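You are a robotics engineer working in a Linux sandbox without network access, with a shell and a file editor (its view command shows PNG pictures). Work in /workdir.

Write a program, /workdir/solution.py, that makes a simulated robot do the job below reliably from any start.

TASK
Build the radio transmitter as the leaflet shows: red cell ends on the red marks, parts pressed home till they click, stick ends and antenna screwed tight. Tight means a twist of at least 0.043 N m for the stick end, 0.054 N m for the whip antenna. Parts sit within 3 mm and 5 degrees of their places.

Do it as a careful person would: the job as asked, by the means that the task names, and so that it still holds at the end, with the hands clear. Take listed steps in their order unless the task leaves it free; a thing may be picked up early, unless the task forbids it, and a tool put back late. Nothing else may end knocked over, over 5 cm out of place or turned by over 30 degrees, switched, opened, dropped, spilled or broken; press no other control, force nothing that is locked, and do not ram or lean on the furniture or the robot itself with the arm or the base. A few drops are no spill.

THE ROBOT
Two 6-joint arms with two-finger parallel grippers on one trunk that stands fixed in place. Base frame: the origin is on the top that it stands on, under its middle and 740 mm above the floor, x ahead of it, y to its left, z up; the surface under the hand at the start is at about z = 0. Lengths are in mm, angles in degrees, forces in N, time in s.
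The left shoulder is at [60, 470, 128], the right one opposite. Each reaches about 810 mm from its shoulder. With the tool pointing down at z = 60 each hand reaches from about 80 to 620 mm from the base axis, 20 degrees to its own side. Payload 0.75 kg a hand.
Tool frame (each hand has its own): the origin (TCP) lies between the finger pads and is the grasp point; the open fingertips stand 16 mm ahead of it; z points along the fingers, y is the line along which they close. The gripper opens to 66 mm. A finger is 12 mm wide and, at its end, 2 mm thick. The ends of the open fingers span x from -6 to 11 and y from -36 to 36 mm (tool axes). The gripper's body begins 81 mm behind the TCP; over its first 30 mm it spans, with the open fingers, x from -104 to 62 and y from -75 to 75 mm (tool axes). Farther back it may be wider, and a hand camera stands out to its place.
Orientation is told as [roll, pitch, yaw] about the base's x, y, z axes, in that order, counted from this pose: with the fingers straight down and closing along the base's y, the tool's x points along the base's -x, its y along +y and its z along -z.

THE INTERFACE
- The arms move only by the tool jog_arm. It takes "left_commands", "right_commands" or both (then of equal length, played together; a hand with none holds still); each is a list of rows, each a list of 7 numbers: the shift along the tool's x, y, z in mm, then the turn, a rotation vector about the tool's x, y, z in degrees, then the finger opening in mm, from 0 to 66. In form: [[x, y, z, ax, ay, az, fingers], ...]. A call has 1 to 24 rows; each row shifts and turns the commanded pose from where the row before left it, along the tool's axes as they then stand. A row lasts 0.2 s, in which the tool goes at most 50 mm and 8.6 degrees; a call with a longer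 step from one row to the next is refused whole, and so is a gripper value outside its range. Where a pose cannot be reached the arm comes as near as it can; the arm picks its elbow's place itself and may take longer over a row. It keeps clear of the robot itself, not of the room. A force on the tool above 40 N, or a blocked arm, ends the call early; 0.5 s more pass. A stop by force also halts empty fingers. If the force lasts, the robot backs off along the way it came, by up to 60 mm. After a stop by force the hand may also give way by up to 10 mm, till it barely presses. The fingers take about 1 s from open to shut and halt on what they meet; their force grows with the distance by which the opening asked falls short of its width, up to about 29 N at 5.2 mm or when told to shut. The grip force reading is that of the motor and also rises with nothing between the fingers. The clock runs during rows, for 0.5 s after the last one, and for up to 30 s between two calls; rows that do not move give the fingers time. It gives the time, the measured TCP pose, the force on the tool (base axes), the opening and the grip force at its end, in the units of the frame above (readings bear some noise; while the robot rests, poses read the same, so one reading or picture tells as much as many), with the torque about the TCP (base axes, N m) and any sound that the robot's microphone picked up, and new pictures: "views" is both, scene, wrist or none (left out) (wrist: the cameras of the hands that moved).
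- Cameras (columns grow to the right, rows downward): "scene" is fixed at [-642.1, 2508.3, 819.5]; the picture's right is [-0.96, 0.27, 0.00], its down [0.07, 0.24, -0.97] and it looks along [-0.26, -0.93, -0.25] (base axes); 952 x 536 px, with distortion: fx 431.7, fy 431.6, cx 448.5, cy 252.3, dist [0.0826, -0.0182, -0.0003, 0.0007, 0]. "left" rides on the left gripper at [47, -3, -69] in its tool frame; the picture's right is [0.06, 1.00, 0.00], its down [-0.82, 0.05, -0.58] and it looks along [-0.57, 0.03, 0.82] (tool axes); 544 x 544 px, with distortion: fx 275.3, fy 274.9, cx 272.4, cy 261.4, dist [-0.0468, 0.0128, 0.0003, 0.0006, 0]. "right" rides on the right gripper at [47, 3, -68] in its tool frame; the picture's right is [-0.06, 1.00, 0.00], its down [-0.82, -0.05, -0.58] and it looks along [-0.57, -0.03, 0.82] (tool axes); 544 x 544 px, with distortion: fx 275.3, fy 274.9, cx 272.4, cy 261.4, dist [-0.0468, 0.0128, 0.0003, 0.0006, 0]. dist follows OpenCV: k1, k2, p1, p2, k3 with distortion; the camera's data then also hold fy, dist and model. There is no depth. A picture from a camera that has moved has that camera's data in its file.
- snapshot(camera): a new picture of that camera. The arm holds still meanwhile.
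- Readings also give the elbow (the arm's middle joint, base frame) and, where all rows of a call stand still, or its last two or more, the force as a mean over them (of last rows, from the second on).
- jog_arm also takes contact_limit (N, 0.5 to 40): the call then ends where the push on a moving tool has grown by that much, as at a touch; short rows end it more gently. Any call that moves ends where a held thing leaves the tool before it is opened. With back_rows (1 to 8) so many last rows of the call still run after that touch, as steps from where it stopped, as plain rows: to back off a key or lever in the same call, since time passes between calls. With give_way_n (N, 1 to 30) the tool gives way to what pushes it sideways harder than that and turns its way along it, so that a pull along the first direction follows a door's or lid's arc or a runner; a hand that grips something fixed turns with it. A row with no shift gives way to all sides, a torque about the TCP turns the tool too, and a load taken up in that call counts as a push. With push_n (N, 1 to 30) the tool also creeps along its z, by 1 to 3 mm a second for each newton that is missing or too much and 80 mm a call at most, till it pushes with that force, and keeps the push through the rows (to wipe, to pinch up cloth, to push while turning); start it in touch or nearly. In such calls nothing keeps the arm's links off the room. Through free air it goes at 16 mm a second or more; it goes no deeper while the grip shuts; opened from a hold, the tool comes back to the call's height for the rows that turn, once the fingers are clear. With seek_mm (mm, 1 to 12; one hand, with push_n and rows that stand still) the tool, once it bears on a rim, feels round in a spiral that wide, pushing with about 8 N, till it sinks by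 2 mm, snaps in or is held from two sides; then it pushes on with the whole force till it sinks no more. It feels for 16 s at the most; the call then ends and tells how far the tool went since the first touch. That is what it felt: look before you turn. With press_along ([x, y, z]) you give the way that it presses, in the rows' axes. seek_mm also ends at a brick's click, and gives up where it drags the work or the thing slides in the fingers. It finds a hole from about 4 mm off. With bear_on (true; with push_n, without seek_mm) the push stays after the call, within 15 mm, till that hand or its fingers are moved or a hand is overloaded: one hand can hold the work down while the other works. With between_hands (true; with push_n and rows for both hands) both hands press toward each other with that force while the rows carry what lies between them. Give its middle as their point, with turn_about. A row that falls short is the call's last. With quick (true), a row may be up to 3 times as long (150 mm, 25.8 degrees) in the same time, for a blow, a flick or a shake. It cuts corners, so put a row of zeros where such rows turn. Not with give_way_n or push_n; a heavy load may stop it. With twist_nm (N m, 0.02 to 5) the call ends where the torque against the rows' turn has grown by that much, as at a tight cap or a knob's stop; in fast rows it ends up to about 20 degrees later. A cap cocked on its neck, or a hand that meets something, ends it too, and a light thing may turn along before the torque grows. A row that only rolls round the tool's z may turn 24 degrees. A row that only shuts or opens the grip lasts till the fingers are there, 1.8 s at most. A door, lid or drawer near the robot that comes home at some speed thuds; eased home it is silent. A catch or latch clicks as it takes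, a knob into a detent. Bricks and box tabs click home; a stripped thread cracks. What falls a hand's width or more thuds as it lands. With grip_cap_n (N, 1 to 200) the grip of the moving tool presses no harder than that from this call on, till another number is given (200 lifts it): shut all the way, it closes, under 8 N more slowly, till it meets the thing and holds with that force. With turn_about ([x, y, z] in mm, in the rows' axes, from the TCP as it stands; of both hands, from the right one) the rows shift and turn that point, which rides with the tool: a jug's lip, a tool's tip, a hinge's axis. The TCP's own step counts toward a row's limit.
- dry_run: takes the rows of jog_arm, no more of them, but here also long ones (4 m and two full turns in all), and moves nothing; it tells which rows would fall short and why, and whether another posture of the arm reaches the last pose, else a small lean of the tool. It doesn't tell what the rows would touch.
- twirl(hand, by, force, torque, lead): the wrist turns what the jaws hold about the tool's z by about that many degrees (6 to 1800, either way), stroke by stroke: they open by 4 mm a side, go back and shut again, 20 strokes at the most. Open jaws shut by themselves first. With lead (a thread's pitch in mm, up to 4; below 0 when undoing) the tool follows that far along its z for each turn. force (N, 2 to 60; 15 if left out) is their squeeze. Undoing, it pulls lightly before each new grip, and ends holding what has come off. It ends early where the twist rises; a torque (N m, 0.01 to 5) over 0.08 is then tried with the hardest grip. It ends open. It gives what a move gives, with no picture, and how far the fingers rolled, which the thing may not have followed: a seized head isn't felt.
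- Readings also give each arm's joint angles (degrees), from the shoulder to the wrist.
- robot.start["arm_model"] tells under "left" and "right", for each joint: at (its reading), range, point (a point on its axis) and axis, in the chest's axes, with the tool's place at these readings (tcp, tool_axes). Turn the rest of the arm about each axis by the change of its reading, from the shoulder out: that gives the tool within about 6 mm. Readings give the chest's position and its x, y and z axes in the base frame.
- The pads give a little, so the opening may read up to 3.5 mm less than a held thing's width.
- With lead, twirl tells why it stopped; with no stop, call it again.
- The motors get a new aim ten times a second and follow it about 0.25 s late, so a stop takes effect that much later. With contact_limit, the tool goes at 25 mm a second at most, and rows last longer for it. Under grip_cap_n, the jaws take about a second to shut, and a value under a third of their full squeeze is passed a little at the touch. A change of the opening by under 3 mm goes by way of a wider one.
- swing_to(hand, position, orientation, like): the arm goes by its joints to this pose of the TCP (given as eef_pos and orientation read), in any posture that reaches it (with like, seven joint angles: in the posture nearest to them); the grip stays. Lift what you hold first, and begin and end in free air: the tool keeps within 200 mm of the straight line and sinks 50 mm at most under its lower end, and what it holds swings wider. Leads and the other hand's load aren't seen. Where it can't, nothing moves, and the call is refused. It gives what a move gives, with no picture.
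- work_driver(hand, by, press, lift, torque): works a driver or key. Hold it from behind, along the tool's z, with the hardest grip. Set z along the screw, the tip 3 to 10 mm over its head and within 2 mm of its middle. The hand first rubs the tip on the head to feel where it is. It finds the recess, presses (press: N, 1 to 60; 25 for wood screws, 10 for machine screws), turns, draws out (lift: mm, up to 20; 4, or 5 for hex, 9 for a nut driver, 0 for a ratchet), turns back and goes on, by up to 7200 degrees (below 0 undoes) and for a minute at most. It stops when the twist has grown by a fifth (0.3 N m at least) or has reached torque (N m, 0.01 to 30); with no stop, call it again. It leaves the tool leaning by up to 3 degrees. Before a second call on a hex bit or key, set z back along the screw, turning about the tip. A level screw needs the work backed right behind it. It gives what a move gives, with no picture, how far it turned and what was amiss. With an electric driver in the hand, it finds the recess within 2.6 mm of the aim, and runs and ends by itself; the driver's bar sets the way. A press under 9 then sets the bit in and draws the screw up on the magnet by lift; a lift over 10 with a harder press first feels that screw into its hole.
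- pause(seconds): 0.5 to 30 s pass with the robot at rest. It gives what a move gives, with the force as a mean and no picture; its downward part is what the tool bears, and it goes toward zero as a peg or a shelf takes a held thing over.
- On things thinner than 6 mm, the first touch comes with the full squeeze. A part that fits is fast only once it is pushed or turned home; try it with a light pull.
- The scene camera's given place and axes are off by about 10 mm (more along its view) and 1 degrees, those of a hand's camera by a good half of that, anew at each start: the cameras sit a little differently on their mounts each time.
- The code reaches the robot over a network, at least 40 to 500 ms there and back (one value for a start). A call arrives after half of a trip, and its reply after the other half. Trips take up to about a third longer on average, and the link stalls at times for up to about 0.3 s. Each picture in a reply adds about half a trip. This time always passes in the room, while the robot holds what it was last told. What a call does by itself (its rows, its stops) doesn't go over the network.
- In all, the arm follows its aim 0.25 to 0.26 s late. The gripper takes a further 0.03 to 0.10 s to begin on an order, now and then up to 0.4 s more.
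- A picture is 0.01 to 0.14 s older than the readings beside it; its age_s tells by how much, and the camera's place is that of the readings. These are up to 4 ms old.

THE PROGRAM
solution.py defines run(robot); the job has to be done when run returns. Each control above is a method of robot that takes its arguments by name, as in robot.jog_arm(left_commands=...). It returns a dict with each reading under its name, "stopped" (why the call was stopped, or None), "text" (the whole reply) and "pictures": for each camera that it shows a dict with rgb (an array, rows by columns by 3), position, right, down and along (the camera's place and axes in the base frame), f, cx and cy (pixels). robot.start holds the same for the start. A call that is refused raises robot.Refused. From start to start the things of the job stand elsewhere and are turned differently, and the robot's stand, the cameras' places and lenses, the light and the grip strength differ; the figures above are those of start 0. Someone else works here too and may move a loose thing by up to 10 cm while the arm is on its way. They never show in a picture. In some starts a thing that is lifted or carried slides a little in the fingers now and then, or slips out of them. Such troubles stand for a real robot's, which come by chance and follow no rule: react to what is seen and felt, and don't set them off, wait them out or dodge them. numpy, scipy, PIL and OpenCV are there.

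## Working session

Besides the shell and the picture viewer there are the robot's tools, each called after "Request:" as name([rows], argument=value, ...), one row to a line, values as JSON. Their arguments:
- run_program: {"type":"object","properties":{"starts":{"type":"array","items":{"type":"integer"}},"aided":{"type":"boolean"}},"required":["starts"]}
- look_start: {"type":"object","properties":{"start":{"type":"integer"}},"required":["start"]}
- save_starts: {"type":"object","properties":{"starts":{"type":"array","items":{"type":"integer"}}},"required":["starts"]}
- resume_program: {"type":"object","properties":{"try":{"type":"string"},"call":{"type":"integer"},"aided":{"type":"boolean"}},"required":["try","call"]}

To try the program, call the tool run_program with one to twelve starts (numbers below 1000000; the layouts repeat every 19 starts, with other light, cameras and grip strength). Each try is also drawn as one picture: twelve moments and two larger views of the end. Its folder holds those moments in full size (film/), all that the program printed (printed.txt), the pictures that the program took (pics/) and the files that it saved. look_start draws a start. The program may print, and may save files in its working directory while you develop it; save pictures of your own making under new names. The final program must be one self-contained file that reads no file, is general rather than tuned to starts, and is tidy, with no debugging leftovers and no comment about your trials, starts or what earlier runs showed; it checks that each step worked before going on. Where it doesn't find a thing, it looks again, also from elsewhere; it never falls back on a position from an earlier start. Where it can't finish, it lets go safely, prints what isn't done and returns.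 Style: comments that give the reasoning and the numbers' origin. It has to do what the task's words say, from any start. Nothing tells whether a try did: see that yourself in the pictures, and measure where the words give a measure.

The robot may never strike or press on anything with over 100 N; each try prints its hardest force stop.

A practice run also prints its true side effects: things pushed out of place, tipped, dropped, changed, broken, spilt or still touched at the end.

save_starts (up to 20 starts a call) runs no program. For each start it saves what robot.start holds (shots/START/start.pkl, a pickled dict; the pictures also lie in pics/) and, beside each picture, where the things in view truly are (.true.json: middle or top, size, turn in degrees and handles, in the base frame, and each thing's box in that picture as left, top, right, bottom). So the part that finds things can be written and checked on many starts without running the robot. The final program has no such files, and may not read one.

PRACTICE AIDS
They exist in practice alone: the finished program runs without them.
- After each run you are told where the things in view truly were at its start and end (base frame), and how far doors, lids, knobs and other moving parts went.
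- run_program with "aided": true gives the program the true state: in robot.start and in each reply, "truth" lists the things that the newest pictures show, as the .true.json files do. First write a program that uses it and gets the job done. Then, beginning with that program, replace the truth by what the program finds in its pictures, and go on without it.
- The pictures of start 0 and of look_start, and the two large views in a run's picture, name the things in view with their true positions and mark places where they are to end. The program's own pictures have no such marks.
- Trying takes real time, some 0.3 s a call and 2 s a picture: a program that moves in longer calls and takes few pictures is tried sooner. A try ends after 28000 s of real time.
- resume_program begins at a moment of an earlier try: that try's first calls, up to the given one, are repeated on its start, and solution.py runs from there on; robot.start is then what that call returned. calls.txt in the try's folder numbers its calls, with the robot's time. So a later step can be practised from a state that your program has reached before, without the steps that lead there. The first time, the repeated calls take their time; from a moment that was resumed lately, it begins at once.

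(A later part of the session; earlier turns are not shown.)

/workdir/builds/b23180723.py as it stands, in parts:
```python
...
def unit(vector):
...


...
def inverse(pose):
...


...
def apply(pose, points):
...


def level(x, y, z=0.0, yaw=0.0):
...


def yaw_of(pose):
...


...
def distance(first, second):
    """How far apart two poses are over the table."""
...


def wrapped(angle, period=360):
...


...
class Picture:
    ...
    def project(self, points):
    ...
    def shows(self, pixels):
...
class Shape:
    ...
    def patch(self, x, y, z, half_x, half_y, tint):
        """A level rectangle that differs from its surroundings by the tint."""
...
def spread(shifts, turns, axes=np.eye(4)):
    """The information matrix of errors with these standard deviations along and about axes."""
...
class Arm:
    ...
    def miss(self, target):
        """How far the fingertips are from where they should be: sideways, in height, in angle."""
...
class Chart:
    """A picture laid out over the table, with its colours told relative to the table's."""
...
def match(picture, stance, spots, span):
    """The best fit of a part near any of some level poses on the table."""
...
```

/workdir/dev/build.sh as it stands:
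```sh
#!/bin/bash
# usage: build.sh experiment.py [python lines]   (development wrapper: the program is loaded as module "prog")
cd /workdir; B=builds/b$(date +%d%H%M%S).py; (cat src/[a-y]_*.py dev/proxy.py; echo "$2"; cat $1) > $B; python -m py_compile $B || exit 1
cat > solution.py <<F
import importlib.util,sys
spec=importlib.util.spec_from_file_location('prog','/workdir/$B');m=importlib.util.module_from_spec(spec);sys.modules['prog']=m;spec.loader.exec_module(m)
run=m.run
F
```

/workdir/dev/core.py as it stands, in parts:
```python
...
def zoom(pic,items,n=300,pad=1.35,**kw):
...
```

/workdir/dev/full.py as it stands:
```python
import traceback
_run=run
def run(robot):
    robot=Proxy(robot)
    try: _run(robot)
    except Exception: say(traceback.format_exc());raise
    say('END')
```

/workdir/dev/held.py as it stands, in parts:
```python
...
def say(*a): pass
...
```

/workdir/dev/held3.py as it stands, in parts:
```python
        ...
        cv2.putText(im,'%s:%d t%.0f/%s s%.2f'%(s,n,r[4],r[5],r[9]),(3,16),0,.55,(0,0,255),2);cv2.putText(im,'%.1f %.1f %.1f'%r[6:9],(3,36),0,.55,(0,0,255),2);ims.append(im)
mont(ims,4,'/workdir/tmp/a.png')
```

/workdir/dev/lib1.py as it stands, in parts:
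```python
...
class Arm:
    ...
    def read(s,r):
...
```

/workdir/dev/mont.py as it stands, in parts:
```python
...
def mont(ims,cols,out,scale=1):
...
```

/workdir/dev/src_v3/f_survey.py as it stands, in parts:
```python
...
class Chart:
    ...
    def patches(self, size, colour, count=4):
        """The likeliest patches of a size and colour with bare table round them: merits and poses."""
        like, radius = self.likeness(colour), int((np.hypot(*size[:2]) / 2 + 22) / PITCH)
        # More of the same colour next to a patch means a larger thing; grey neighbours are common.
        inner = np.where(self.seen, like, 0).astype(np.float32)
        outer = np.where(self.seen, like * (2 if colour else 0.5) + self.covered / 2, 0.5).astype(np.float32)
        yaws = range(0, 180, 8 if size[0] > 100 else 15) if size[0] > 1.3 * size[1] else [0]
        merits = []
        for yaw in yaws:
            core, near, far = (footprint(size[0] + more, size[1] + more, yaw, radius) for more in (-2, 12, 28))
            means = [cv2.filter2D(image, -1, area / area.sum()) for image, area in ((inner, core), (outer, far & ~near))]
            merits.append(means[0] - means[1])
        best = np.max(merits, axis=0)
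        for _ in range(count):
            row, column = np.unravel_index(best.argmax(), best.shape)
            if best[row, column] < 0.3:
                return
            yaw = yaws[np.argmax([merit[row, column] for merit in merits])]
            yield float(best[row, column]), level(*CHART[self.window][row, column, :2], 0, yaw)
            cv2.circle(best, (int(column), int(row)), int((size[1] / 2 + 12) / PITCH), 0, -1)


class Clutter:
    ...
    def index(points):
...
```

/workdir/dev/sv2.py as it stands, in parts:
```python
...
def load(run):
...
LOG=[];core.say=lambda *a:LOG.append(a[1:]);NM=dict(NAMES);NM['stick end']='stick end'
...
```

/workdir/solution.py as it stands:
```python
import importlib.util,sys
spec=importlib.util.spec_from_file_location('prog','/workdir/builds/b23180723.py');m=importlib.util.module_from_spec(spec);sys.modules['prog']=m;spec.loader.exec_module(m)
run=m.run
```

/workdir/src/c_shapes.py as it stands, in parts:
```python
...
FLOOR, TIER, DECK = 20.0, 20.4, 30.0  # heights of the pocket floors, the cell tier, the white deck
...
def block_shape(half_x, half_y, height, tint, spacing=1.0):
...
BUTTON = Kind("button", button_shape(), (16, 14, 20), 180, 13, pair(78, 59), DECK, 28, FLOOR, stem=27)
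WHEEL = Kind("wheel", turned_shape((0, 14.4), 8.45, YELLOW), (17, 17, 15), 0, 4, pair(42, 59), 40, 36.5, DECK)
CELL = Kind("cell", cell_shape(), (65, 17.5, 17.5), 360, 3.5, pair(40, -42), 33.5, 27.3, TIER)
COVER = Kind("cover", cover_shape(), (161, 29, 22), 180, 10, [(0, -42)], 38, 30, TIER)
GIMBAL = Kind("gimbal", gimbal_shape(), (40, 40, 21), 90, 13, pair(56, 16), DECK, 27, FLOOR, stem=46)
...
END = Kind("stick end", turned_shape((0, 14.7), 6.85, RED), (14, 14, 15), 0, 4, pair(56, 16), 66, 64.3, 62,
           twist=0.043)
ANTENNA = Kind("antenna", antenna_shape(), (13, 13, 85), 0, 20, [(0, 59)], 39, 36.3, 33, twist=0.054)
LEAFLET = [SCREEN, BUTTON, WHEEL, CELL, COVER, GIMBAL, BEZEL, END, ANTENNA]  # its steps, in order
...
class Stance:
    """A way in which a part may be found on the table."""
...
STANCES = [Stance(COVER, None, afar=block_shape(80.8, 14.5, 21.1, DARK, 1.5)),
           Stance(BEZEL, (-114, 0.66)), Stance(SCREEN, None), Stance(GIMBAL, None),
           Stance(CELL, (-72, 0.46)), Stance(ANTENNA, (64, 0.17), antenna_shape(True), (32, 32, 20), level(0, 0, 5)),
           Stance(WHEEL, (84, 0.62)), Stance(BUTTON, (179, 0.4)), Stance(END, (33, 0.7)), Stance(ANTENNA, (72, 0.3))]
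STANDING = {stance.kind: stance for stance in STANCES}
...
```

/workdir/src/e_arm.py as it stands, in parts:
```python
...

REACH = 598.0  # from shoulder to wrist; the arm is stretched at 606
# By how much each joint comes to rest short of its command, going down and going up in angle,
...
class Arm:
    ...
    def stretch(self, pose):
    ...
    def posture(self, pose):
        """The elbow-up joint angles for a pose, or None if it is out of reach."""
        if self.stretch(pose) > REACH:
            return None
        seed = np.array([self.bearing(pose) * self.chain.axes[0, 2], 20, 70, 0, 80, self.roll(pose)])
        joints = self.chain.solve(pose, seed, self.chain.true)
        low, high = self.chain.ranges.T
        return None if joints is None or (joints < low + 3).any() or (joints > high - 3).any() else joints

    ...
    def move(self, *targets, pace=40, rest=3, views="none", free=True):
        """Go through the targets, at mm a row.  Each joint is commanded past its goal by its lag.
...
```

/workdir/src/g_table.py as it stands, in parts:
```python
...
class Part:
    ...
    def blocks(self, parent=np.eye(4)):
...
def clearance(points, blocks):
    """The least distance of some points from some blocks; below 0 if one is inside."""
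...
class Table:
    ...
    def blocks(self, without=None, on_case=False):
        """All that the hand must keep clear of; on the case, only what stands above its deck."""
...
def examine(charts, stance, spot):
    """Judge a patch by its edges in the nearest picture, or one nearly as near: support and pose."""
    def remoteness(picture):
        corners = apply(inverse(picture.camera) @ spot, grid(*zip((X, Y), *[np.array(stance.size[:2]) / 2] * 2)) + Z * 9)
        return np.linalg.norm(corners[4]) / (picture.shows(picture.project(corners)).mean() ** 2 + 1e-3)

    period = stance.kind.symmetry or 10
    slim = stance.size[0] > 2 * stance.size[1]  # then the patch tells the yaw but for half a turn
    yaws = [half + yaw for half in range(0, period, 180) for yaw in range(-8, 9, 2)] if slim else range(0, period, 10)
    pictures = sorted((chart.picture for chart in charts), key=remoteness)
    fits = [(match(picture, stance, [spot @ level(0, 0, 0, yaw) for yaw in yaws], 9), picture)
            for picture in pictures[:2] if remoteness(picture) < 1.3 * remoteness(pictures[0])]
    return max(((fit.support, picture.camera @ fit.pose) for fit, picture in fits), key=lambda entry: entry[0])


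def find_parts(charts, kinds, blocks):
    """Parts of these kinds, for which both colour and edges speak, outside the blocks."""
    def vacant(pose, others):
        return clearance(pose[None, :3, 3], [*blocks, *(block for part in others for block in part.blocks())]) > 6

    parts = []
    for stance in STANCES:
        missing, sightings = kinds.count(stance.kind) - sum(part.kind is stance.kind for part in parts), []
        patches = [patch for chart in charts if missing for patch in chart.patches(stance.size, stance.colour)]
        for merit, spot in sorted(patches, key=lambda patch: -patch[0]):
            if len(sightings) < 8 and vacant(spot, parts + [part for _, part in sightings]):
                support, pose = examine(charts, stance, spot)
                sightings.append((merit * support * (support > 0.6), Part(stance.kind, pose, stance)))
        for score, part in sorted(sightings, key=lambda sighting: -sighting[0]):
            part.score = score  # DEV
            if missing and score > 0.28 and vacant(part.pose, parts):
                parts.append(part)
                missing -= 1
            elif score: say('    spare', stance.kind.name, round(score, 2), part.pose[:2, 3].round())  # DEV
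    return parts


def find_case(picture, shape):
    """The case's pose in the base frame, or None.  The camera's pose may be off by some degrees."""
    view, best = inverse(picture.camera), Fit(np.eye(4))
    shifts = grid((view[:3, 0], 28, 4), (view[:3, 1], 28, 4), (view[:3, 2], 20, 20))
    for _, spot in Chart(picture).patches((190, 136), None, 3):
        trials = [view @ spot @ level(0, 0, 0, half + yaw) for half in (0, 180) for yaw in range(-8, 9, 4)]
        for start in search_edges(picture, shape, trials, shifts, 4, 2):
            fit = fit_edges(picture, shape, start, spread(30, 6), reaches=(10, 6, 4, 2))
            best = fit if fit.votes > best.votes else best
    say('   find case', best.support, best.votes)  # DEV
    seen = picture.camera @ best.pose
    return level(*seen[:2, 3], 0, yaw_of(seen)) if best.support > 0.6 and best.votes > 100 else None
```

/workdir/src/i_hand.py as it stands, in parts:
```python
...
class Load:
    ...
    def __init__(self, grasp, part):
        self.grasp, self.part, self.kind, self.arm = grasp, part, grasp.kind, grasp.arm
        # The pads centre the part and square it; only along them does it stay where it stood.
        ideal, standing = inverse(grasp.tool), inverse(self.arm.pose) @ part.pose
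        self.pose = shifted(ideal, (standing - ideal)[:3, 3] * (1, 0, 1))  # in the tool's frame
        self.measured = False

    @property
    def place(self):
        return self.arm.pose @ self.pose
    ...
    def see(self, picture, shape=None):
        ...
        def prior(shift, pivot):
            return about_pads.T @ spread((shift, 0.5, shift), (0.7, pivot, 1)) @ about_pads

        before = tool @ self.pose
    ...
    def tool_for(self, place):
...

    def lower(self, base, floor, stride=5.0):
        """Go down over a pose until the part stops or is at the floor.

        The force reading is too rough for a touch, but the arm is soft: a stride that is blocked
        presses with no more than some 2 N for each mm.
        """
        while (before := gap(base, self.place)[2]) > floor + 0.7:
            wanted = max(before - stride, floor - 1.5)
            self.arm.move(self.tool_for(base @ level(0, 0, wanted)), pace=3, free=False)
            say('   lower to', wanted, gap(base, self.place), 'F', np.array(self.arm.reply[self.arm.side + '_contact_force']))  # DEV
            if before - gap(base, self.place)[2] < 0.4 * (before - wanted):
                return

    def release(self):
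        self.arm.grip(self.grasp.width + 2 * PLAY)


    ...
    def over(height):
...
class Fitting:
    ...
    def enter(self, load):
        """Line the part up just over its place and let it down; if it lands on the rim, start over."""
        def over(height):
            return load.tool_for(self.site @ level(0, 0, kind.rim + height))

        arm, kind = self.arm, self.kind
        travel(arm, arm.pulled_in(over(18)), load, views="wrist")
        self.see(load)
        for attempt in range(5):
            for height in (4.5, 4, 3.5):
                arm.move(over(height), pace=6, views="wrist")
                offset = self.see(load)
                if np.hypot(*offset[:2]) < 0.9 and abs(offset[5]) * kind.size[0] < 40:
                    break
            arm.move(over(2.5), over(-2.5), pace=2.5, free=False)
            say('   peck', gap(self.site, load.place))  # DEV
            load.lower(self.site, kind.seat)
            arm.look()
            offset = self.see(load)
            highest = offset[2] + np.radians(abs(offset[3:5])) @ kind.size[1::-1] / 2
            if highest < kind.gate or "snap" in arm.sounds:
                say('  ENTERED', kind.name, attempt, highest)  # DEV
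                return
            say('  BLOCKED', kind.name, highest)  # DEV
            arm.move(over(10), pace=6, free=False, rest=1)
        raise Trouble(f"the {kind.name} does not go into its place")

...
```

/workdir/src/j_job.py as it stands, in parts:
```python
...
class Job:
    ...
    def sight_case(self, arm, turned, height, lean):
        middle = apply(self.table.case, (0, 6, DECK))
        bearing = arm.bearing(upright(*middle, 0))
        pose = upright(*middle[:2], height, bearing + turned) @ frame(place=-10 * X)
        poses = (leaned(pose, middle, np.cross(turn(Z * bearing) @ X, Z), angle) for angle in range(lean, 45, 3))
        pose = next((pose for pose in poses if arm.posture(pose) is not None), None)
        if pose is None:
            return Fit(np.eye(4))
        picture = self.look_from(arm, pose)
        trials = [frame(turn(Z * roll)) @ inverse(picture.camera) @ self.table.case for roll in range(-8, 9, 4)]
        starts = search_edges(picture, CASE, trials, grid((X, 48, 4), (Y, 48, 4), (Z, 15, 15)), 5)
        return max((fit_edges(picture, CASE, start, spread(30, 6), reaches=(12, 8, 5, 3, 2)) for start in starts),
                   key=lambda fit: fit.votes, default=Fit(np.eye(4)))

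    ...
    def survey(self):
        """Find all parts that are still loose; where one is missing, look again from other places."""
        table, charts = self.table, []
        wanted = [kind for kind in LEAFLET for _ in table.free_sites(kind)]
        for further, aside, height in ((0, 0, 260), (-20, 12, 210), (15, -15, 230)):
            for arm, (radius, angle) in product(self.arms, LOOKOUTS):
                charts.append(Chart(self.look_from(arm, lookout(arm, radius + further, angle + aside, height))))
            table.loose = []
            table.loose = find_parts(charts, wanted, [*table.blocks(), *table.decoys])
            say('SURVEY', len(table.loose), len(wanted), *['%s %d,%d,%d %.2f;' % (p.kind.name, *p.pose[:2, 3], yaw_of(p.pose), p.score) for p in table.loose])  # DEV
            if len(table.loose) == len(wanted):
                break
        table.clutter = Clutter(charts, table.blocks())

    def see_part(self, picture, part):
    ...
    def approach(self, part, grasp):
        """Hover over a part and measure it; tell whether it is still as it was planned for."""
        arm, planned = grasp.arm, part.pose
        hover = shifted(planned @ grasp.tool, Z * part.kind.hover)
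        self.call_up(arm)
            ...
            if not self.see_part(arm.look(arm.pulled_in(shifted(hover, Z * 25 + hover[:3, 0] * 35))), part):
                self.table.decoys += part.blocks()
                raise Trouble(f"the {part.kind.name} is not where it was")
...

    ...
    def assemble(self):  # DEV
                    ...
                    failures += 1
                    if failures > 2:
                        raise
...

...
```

```bash
cd /workdir; cp -r src dev/src_v4; python - <<'E'
import re
def sub(f,a,b):
    s=open(f).read();assert s.count(a)==1,(f,a,s.count(a));open(f,'w').write(s.replace(a,b))
# reach
sub('src/e_arm.py','REACH = 598.0  # from shoulder to wrist; the arm is stretched at 606','REACH, FULL_REACH = 597.0, 603.0  # from shoulder to wrist: as planned for, and at a pinch; it is straight at 606')
sub('src/e_arm.py','        if self.stretch(pose) > REACH:\n            return None','        if self.stretch(pose) > FULL_REACH:\n            return None')
sub('src/j_job.py','pose = next((pose for pose in poses if arm.posture(pose) is not None), None)','pose = next((pose for pose in poses if arm.stretch(pose) < REACH and arm.posture(pose) is not None), None)')
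# squares
sub('src/f_survey.py','yaws = range(0, 180, 8 if size[0] > 100 else 15) if size[0] > 1.3 * size[1] else [0]',
 'yaws = range(0, 180, 8 if size[0] > 100 else 15) if size[0] > 1.3 * size[1] else [0, 30, 60] if size[0] > 35 else [0]')
# find_parts
s=open('src/g_table.py').read();a=s.index('def find_parts');b=s.index('def find_case')
s=s[:a]+'''def find_parts(charts, kinds, blocks, decoys=()):
    """Parts of these kinds, for which both colour and edges speak, outside the blocks."""
    def vacant(pose, others):
        return clearance(pose[None, :3, 3], [*blocks, *(block for part in others for block in part.blocks())]) > 6

    parts = []
    for stance in STANCES:
        missing, sightings, tried = kinds.count(stance.kind) - sum(part.kind is stance.kind for part in parts), [], []
        taken = parts + [decoy for decoy in decoys if decoy.kind is stance.kind]
        patches = [patch for chart in charts if missing for patch in chart.patches(stance.size, stance.colour)]
        for merit, spot in sorted(patches, key=lambda patch: -patch[0]):
            fresh = len(tried) < 12 and all(distance(spot, other) > 8 for other in tried)
            if fresh and vacant(spot, taken + [part for _, part in sightings]):
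                tried.append(spot)
                support, pose = examine(charts, stance, spot)
                if support > 0.6:
                    sightings.append((merit * support, Part(stance.kind, pose, stance)))
        for score, part in sorted(sightings, key=lambda sighting: -sighting[0]):
            part.score = score  # DEV
            if missing and score > 0.28 and vacant(part.pose, parts):
                parts.append(part)
                missing -= 1
            elif score: say('    spare', stance.kind.name, round(score, 2), part.pose[:2, 3].round())  # DEV
    return parts


'''+s[b:]
open('src/g_table.py','w').write(s)
sub('src/j_job.py','''            table.loose = find_parts(charts, wanted, [*table.blocks(), *table.decoys])
''','''            table.loose = find_parts(charts, wanted, table.blocks(), table.decoys)
''')
sub('src/j_job.py','''                break
        table.clutter =''','''                break
            table.decoys = []  # one of them may have been the real part after all
        table.clutter =''')
sub('src/j_job.py','self.table.decoys += part.blocks()','self.table.decoys.append(part)')
sub('src/j_job.py','if failures > 2:','if failures > 5:')
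# held prior
sub('src/i_hand.py','''            return about_pads.T @ spread((shift, 0.5, shift), (0.7, pivot, 1)) @ about_pads
''','''            leeway = 0.25 if self.measured else 1  # between the pads it can only slide and pivot
            return about_pads.T @ spread((shift, 0.5 * leeway, shift), (0.7 * leeway, pivot, leeway)) @ about_pads
''')
sub('src/i_hand.py','''        self.measured = False

''','''        self.measured = False
        self.offset = np.zeros(2)  # by how much it is aimed aside, against the arm's drift on the way down

''')
s=open('src/i_hand.py').read();a=s.index('    def lower(self');b=s.index('    def release')
s=s[:a]+'''    def sink(self, base, *heights, pace=3):
        """Move down over a pose, perhaps into touch, and learn how the arm drifts meanwhile."""
        self.arm.move(*(self.tool_for(base @ level(*self.offset, z)) for z in heights), pace=pace, free=False)
        place = gap(base, self.place)
        self.offset = np.clip(self.offset - 0.4 * place[:2], -1.5, 1.5)
        say('   sink to', heights[-1], place, 'aim', self.offset, 'F', np.array(self.arm.reply[self.arm.side + '_contact_force']))  # DEV
        return place[2]

    def lower(self, base, floor, stride=5.0):
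        """Go down over a pose until the part stops or is at the floor.

        The force reading is too rough for a touch, but the arm is soft: a stride that is blocked
        presses with no more than some 2 N for each mm.
        """
        while (before := gap(base, self.place)[2]) > floor + 0.7:
            wanted = max(before - stride, floor - 1.5)
            if before - self.sink(base, wanted) < 0.4 * (before - wanted):
                return

'''+s[b:]
open('src/i_hand.py','w').write(s)
sub('src/i_hand.py','''            arm.move(over(2.5), over(-2.5), pace=2.5, free=False)
            say('   peck', gap(self.site, load.place))  # DEV
''','''            load.sink(self.site, kind.rim + 2.5, kind.rim - 2.5, pace=2.5)
''')
sub('src/i_hand.py','for attempt in range(5):','for attempt in range(7):')
sub('src/c_shapes.py','[(0, -42)], 38, 30, TIER)','[(0, -42)], 34.5, 30, TIER)')
E
cd dev; python held2.py 022; python sv2.py 022 38 39 40 41 42 43 44 45 46 47
```

```text
screen     n  58 tilt err mean 0.46 >2.5:  0  xy rms 0.55 z mean 0.54 sd 0.31 support 0.86 p10 0.80 slid 2 40:53S 41:53S
button     n 138 tilt err mean 0.63 >2.5:  0  xy rms 1.17 z mean 0.07 sd 0.69 support 0.71 p10 0.56 slid 3 40:74S 40:90S 43:125S
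wheel      n  94 tilt err mean 0.55 >2.5:  0  xy rms 0.94 z mean 0.03 sd 0.39 support 0.90 p10 0.84 slid 1 45:181S
cell       n 129 tilt err mean 0.71 >2.5:  2  xy rms 0.80 z mean -0.13 sd 0.90 support 0.63 p10 0.51 slid 8 40:159S 40:180 42:161S 42:180S 44:162S 46:237S 47:155S 47:159S 47:166 47:174S
cover      n  30 tilt err mean 0.30 >2.5:  0  xy rms 0.92 z mean -1.28 sd 0.49 support 0.96 p10 0.92 slid 4 39:241S 39:248S 39:250S 39:262S
gimbal     n  26 tilt err mean 0.67 >2.5:  1  xy rms 0.92 z mean -0.03 sd 0.38 support 0.68 p10 0.58 slid 0 42:242
bezel      n  20 tilt err mean 0.34 >2.5:  0  xy rms 1.03 z mean -0.12 sd 0.45 support 0.72 p10 0.64 slid 0 
stick end  n  19 tilt err mean 0.64 >2.5:  0  xy rms 0.74 z mean -0.00 sd 0.90 support 0.89 p10 0.80 slid 1 39:384S
antenna    n  17 tilt err mean 0.83 >2.5:  0  xy rms 0.58 z mean 0.42 sd 0.37 support 0.86 p10 0.78 slid 2 42:437S 42:438S
38 15s ['button'] ['cell d2 y0 s0.52'] [('stick end', 0.26, 441.0, -375.0)]
39 14s [] ['button d4 y0 s0.56'] []
40 13s [] [] []
41 14s [] ['button d1 y1 s0.58'] []
42 13s ['button'] [] []
43 14s [] [] []
44 13s [] ['button d1 y89 s0.71'] [('stick end', 0.33, 94.0, -173.0)]
45 14s [] ['cell d1 y0 s0.57', 'button d2 y1 s0.54'] [('stick end', 0.27, 432.0, -275.0)]
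46 14s [] [] []
47 15s [] ['button d1 y2 s0.34'] []
```

```bash
cd /workdir/dev; python hov.py 022; python t16.py 19 20 21 22 23 24 25 26 27 28 29 30 31 32 33 34 35 36 37 2>&1 | tail -22
```

```text
screen 13 [0.01 0.21 0.97] 42:47 0.50 45:47 0.14 45:48 0.01
button 40 [0.04 0.79 0.85] 38:162 0.04 38:163 0.05
wheel 24 [0.   0.74 0.95] 42:103 0.00 42:104 0.00
cell 25 [0.68 0.7  0.82] 
cover 21 [0.13 0.51 0.86] 38:273 0.51 38:274 0.61 44:174 0.64 46:302 0.16 46:303 0.13
gimbal 4 [0.92 0.92 0.93] 
bezel 4 [0.86 0.87 0.9 ] 
stick end 4 [0.83 0.86 0.93] 
antenna 2 [0.81 0.82 0.85] 
19 10s [] [] []
20 11s [] ['screen d9 y1 s0.69', 'button d8 y3 s0.75', 'stick end d7 y0 s0.45'] []
21 10s [] [] [('stick end', 0.26, 432.0, -375.0)]
22 9s [] [] [('stick end', 0.27, 436.0, -372.0)]
23 10s [] [] []
24 10s ['button'] [] []
25 10s ['stick end'] [] []
26 10s ['gimbal'] ['cell d3 y1 s0.31'] []
27 9s [] [] [('stick end', 0.37, 288.0, 616.0)]
28 10s ['stick end'] [] []
29 10s [] ['button d0 y90 s0.46'] []
30 10s [] [] [('stick end', 0.27, 436.0, -375.0)]
31 9s ['screen'] [] [('wheel', 0.26, 367.0, 656.0)]
32 8s [] [] []
33 9s [] [] []
34 8s [] [] []
35 9s [] [] [('cover', 0.36, 528.0, 17.0)]
36 9s [] [] []
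37 9s [] [] []
```

```bash
cd /workdir/dev; cat > miss.py <<'E'
# why a part is missed:  python miss.py 022:38:button 018:24:button
import sys
import sv2,sv
from sv2 import *
ims=[]
for a in sys.argv[1:]:
    r,s,k=a.split(':');k=k.replace('_',' ')
    job,P,T,C=sv.load(int(s)) if r=='018' else sv2.load(f'/workdir/runs/{r}_start{s}')
    c=[t for t in T if 'case' in t['name']][0];off=apply(job.table.case,6*Y)[:2]-c['centre'][:2];charts=[Chart(p) for p in P];tb=job.table;tb.loose=[]
    parts=find_parts(charts,[k for k in LEAFLET for _ in k.sites],tb.blocks());st=STANDING[KINDS[k]]
    for t in T:
        if NM.get(t['name'])!=k: continue
        xy=off+t['centre'][:2];d=min([np.hypot(*(p.pose[:2,3]-xy)) for p in parts if p.kind.name==k]+[999]);sc=[round(p.score,2) for p in parts if p.kind.name==k and np.hypot(*(p.pose[:2,3]-xy))<8]
        if d<8 and sc[0]>.45: continue
        print(a,xy,sc,'patches',[(i,round(m,2),*(sp[:2,3]-xy).round().tolist()) for i,ch in enumerate(charts) for m,sp in ch.patches(st.size,st.colour) if np.hypot(*(sp[:2,3]-xy))<25],'near',[p.kind.name for p in parts if np.hypot(*(p.pose[:2,3]-xy))<50],'exam %.2f'%examine(charts,st,level(*xy,0,t['yaw']))[0])
        ok=[p for p in P if p.shows(p.project(apply(inverse(p.camera),[[*xy,9]])))[0]];ok.sort(key=lambda p:np.linalg.norm(p.camera[:3,3]-[*xy,0]))
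        for p in (ok*3)[:3]: ims.append(zoom(p,[(st.shape,match(p,st,[level(*xy,0,t['yaw'])],9).pose)],160,pad=3))
mont(ims,6,'/workdir/tmp/a.png')
E
python miss.py 022:38:button 022:42:button 022:47:button 018:24:button 018:25:stick_end 018:26:gimbal 018:26:cell 018:28:stick_end 018:31:screen
```

```text
022:38:button [ 218.63 -308.73] [] patches [(3, 0.53, -1.0, 5.0), (7, 0.34, 3.0, 1.0), (8, 0.37, 1.0, 1.0), (9, 0.62, 1.0, 1.0)] near [] exam 0.53
022:42:button [160.01 169.79] [] patches [(0, 0.42, -2.0, 8.0), (2, 0.41, -0.0, -2.0), (10, 0.79, 2.0, 2.0), (11, 0.77, -0.0, -2.0)] near [] exam 0.55
022:47:button [ 285.54 -282.51] [np.float64(0.34)] patches [(3, 0.55, 2.0, -7.0), (7, 0.54, 0.0, 3.0), (8, 0.63, -2.0, 3.0), (9, 0.81, 0.0, 1.0)] near ['button'] exam 0.62
018:24:button [214.33 -25.4 ] [] patches [(0, 0.89, -0.0, -5.0), (1, 0.3, -0.0, -1.0), (2, 0.7, -0.0, 1.0), (5, 0.8, 4.0, 1.0), (6, 0.31, -0.0, -3.0), (7, 0.6, -0.0, 1.0)] near [] exam 0.45
018:25:stick_end [  91.25 -173.17] [] patches [] near [] exam 0.91
018:26:gimbal [189.59 399.83] [] patches [] near [] exam 0.77
018:26:cell [76.59 99.83] [np.float64(0.31)] patches [(5, 0.52, -1.0, 2.0), (5, 0.35, -15.0, 18.0)] near ['cell'] exam 0.90
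018:28:stick_end [ 116.12 -261.69] [] patches [(1, 0.86, -0.0, -0.0)] near [] exam 0.32
018:31:screen [114.78 250.67] [] patches [(0, 0.95, 1.0, 1.0)] near [] exam 0.32
```

View /workdir/tmp/a.png

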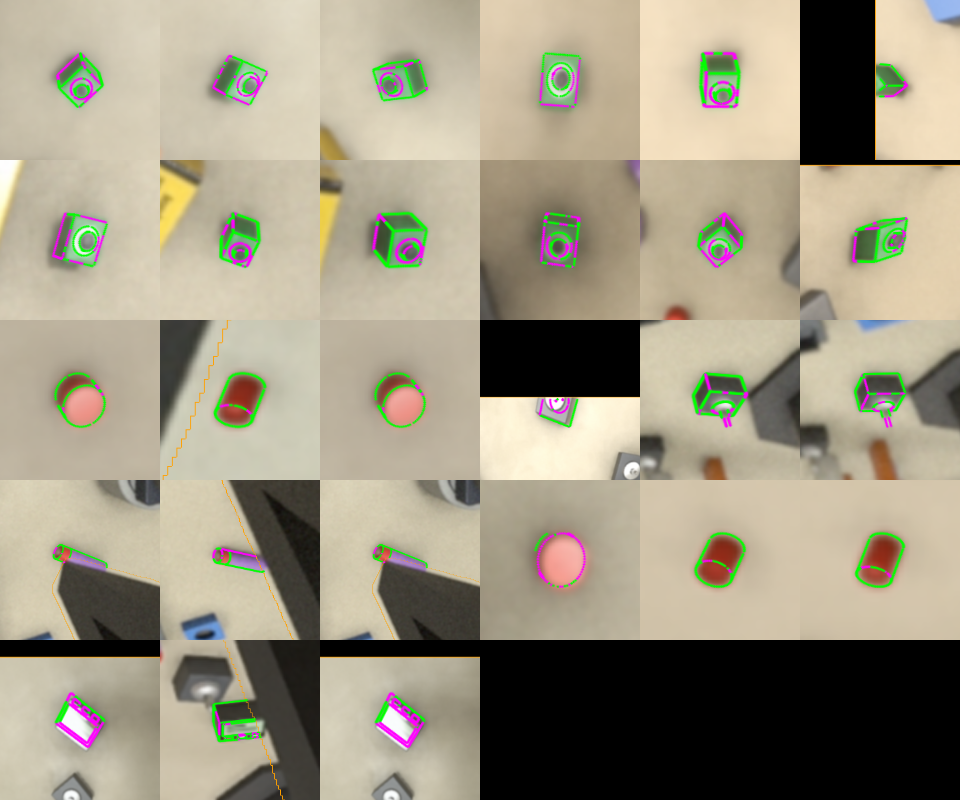

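```bash
cd /workdir; python - <<'E'
def sub(f,a,b):
    s=open(f).read();assert s.count(a)==1,(f,a,s.count(a));open(f,'w').write(s.replace(a,b))
s=open('src/g_table.py').read();a=s.index('    pictures = sorted((chart.picture for chart in charts), key=remoteness)');b=s.index('def find_parts')
s=s[:a]+'''    pictures, best = sorted((chart.picture for chart in charts), key=remoteness), (0, spot)
    for picture in pictures[:3]:
        if best[0] < 0.8 and remoteness(picture) < 1.7 * remoteness(pictures[0]):
            fit = match(picture, stance, [spot @ level(0, 0, 0, yaw) for yaw in yaws], 9)
            best = (fit.support, picture.camera @ fit.pose) if fit.support > best[0] else best
    return best


'''+s[b:]
s=s.replace('"""Judge a patch by its edges in the nearest picture, or one nearly as near: support and pose."""','"""Judge a patch by its edges in the nearest pictures (glare can spoil one): support and pose."""')
open('src/g_table.py','w').write(s)
sub('src/c_shapes.py','''           Stance(WHEEL, (84, 0.62)), Stance(BUTTON, (179, 0.4)), Stance(END, (33, 0.7)), Stance(ANTENNA, (72, 0.3))]''',
'''           Stance(WHEEL, (84, 0.62)), Stance(BUTTON, (179, 0.4), afar=block_shape(7.7, 6.75, 20.2, unit(GREEN + DARK / 2))),
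           Stance(END, (33, 0.7)), Stance(ANTENNA, (72, 0.3))]''')
E
cat > dev/sv3.py <<'E'
import sv2,sv,os
from sv2 import *
from multiprocessing import Pool
def one(a):
    r,s=a
    job,P,T,C=sv.load(int(s)) if r=='018' else sv2.load(f'/workdir/runs/{r}_start{s}')
    t0=time.time();c=[t for t in T if 'case' in t['name']][0];off=apply(job.table.case,6*Y)[:2]-c['centre'][:2];charts=[Chart(p) for p in P];tb=job.table;tb.loose=[];LOG.clear()
    parts=find_parts(charts,[k for k in LEAFLET for _ in k.sites],tb.blocks());o=[]
    for p in parts:
        t=min((t for t in T if NM.get(t['name'])==p.kind.name),key=lambda t:np.hypot(*(p.pose[:2,3]-off-t['centre'][:2])));d=np.hypot(*(p.pose[:2,3]-off-t['centre'][:2]));y=abs(wrapped(yaw_of(p.pose)-t['yaw'],p.kind.symmetry or 1))
        if d>8 or y>10 or p.score<.5: o.append('%s d%.0f y%.0f s%.2f'%(p.kind.name,d,y,p.score))
    out=[k.name for k in LEAFLET if sum(p.kind is k for p in parts)<len(k.sites)],o,[(a,float(b),*c.tolist()) for a,b,c in LOG if b>.28]
    return '%s %.0fs %s'%(s,time.time()-t0,out) if any(out) else ''
if __name__=='__main__':
    A=[]
    for r in sys.argv[1:]: A+=[('018',s) for s in range(19,38)] if r=='018' else [(r,d.split('start')[-1]) for d in sorted(glob.glob(f'/workdir/runs/{r}_*'))]
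    for l in Pool(2).map(one,A,1):
        if l: print(l)
E
cd dev; OMP_NUM_THREADS=1 python sv3.py 022 018
```

```text
44 16s ([], [], [('stick end', 0.33, 94.0, -173.0)])
47 17s ([], [], [('stick end', 0.36, 436.0, -422.0)])
20 14s ([], ['bezel d3 y1 s0.49', 'wheel d9 y0 s0.96', 'wheel d9 y0 s0.93', 'button d9 y0 s0.87', 'stick end d7 y0 s0.45'], [])
25 13s ([], ['stick end d332 y0 s0.28'], [])
26 14s (['gimbal'], ['bezel d2 y1 s0.48', 'cell d3 y1 s0.31'], [])
27 10s ([], [], [('wheel', 0.44, 369.0, 636.0), ('stick end', 0.37, 288.0, 616.0)])
28 12s ([], ['button d1 y88 s0.62'], [])
29 12s ([], ['button d1 y17 s0.58'], [('antenna', 0.32, 496.0, -239.0)])
31 12s (['screen'], [], [])
33 12s ([], ['stick end d10 y0 s0.76'], [])
35 12s ([], [], [('cover', 0.36, 528.0, 17.0)])
```

```bash
cd /workdir; bash dev/build.sh dev/full.py
```

```text
(no output)
```

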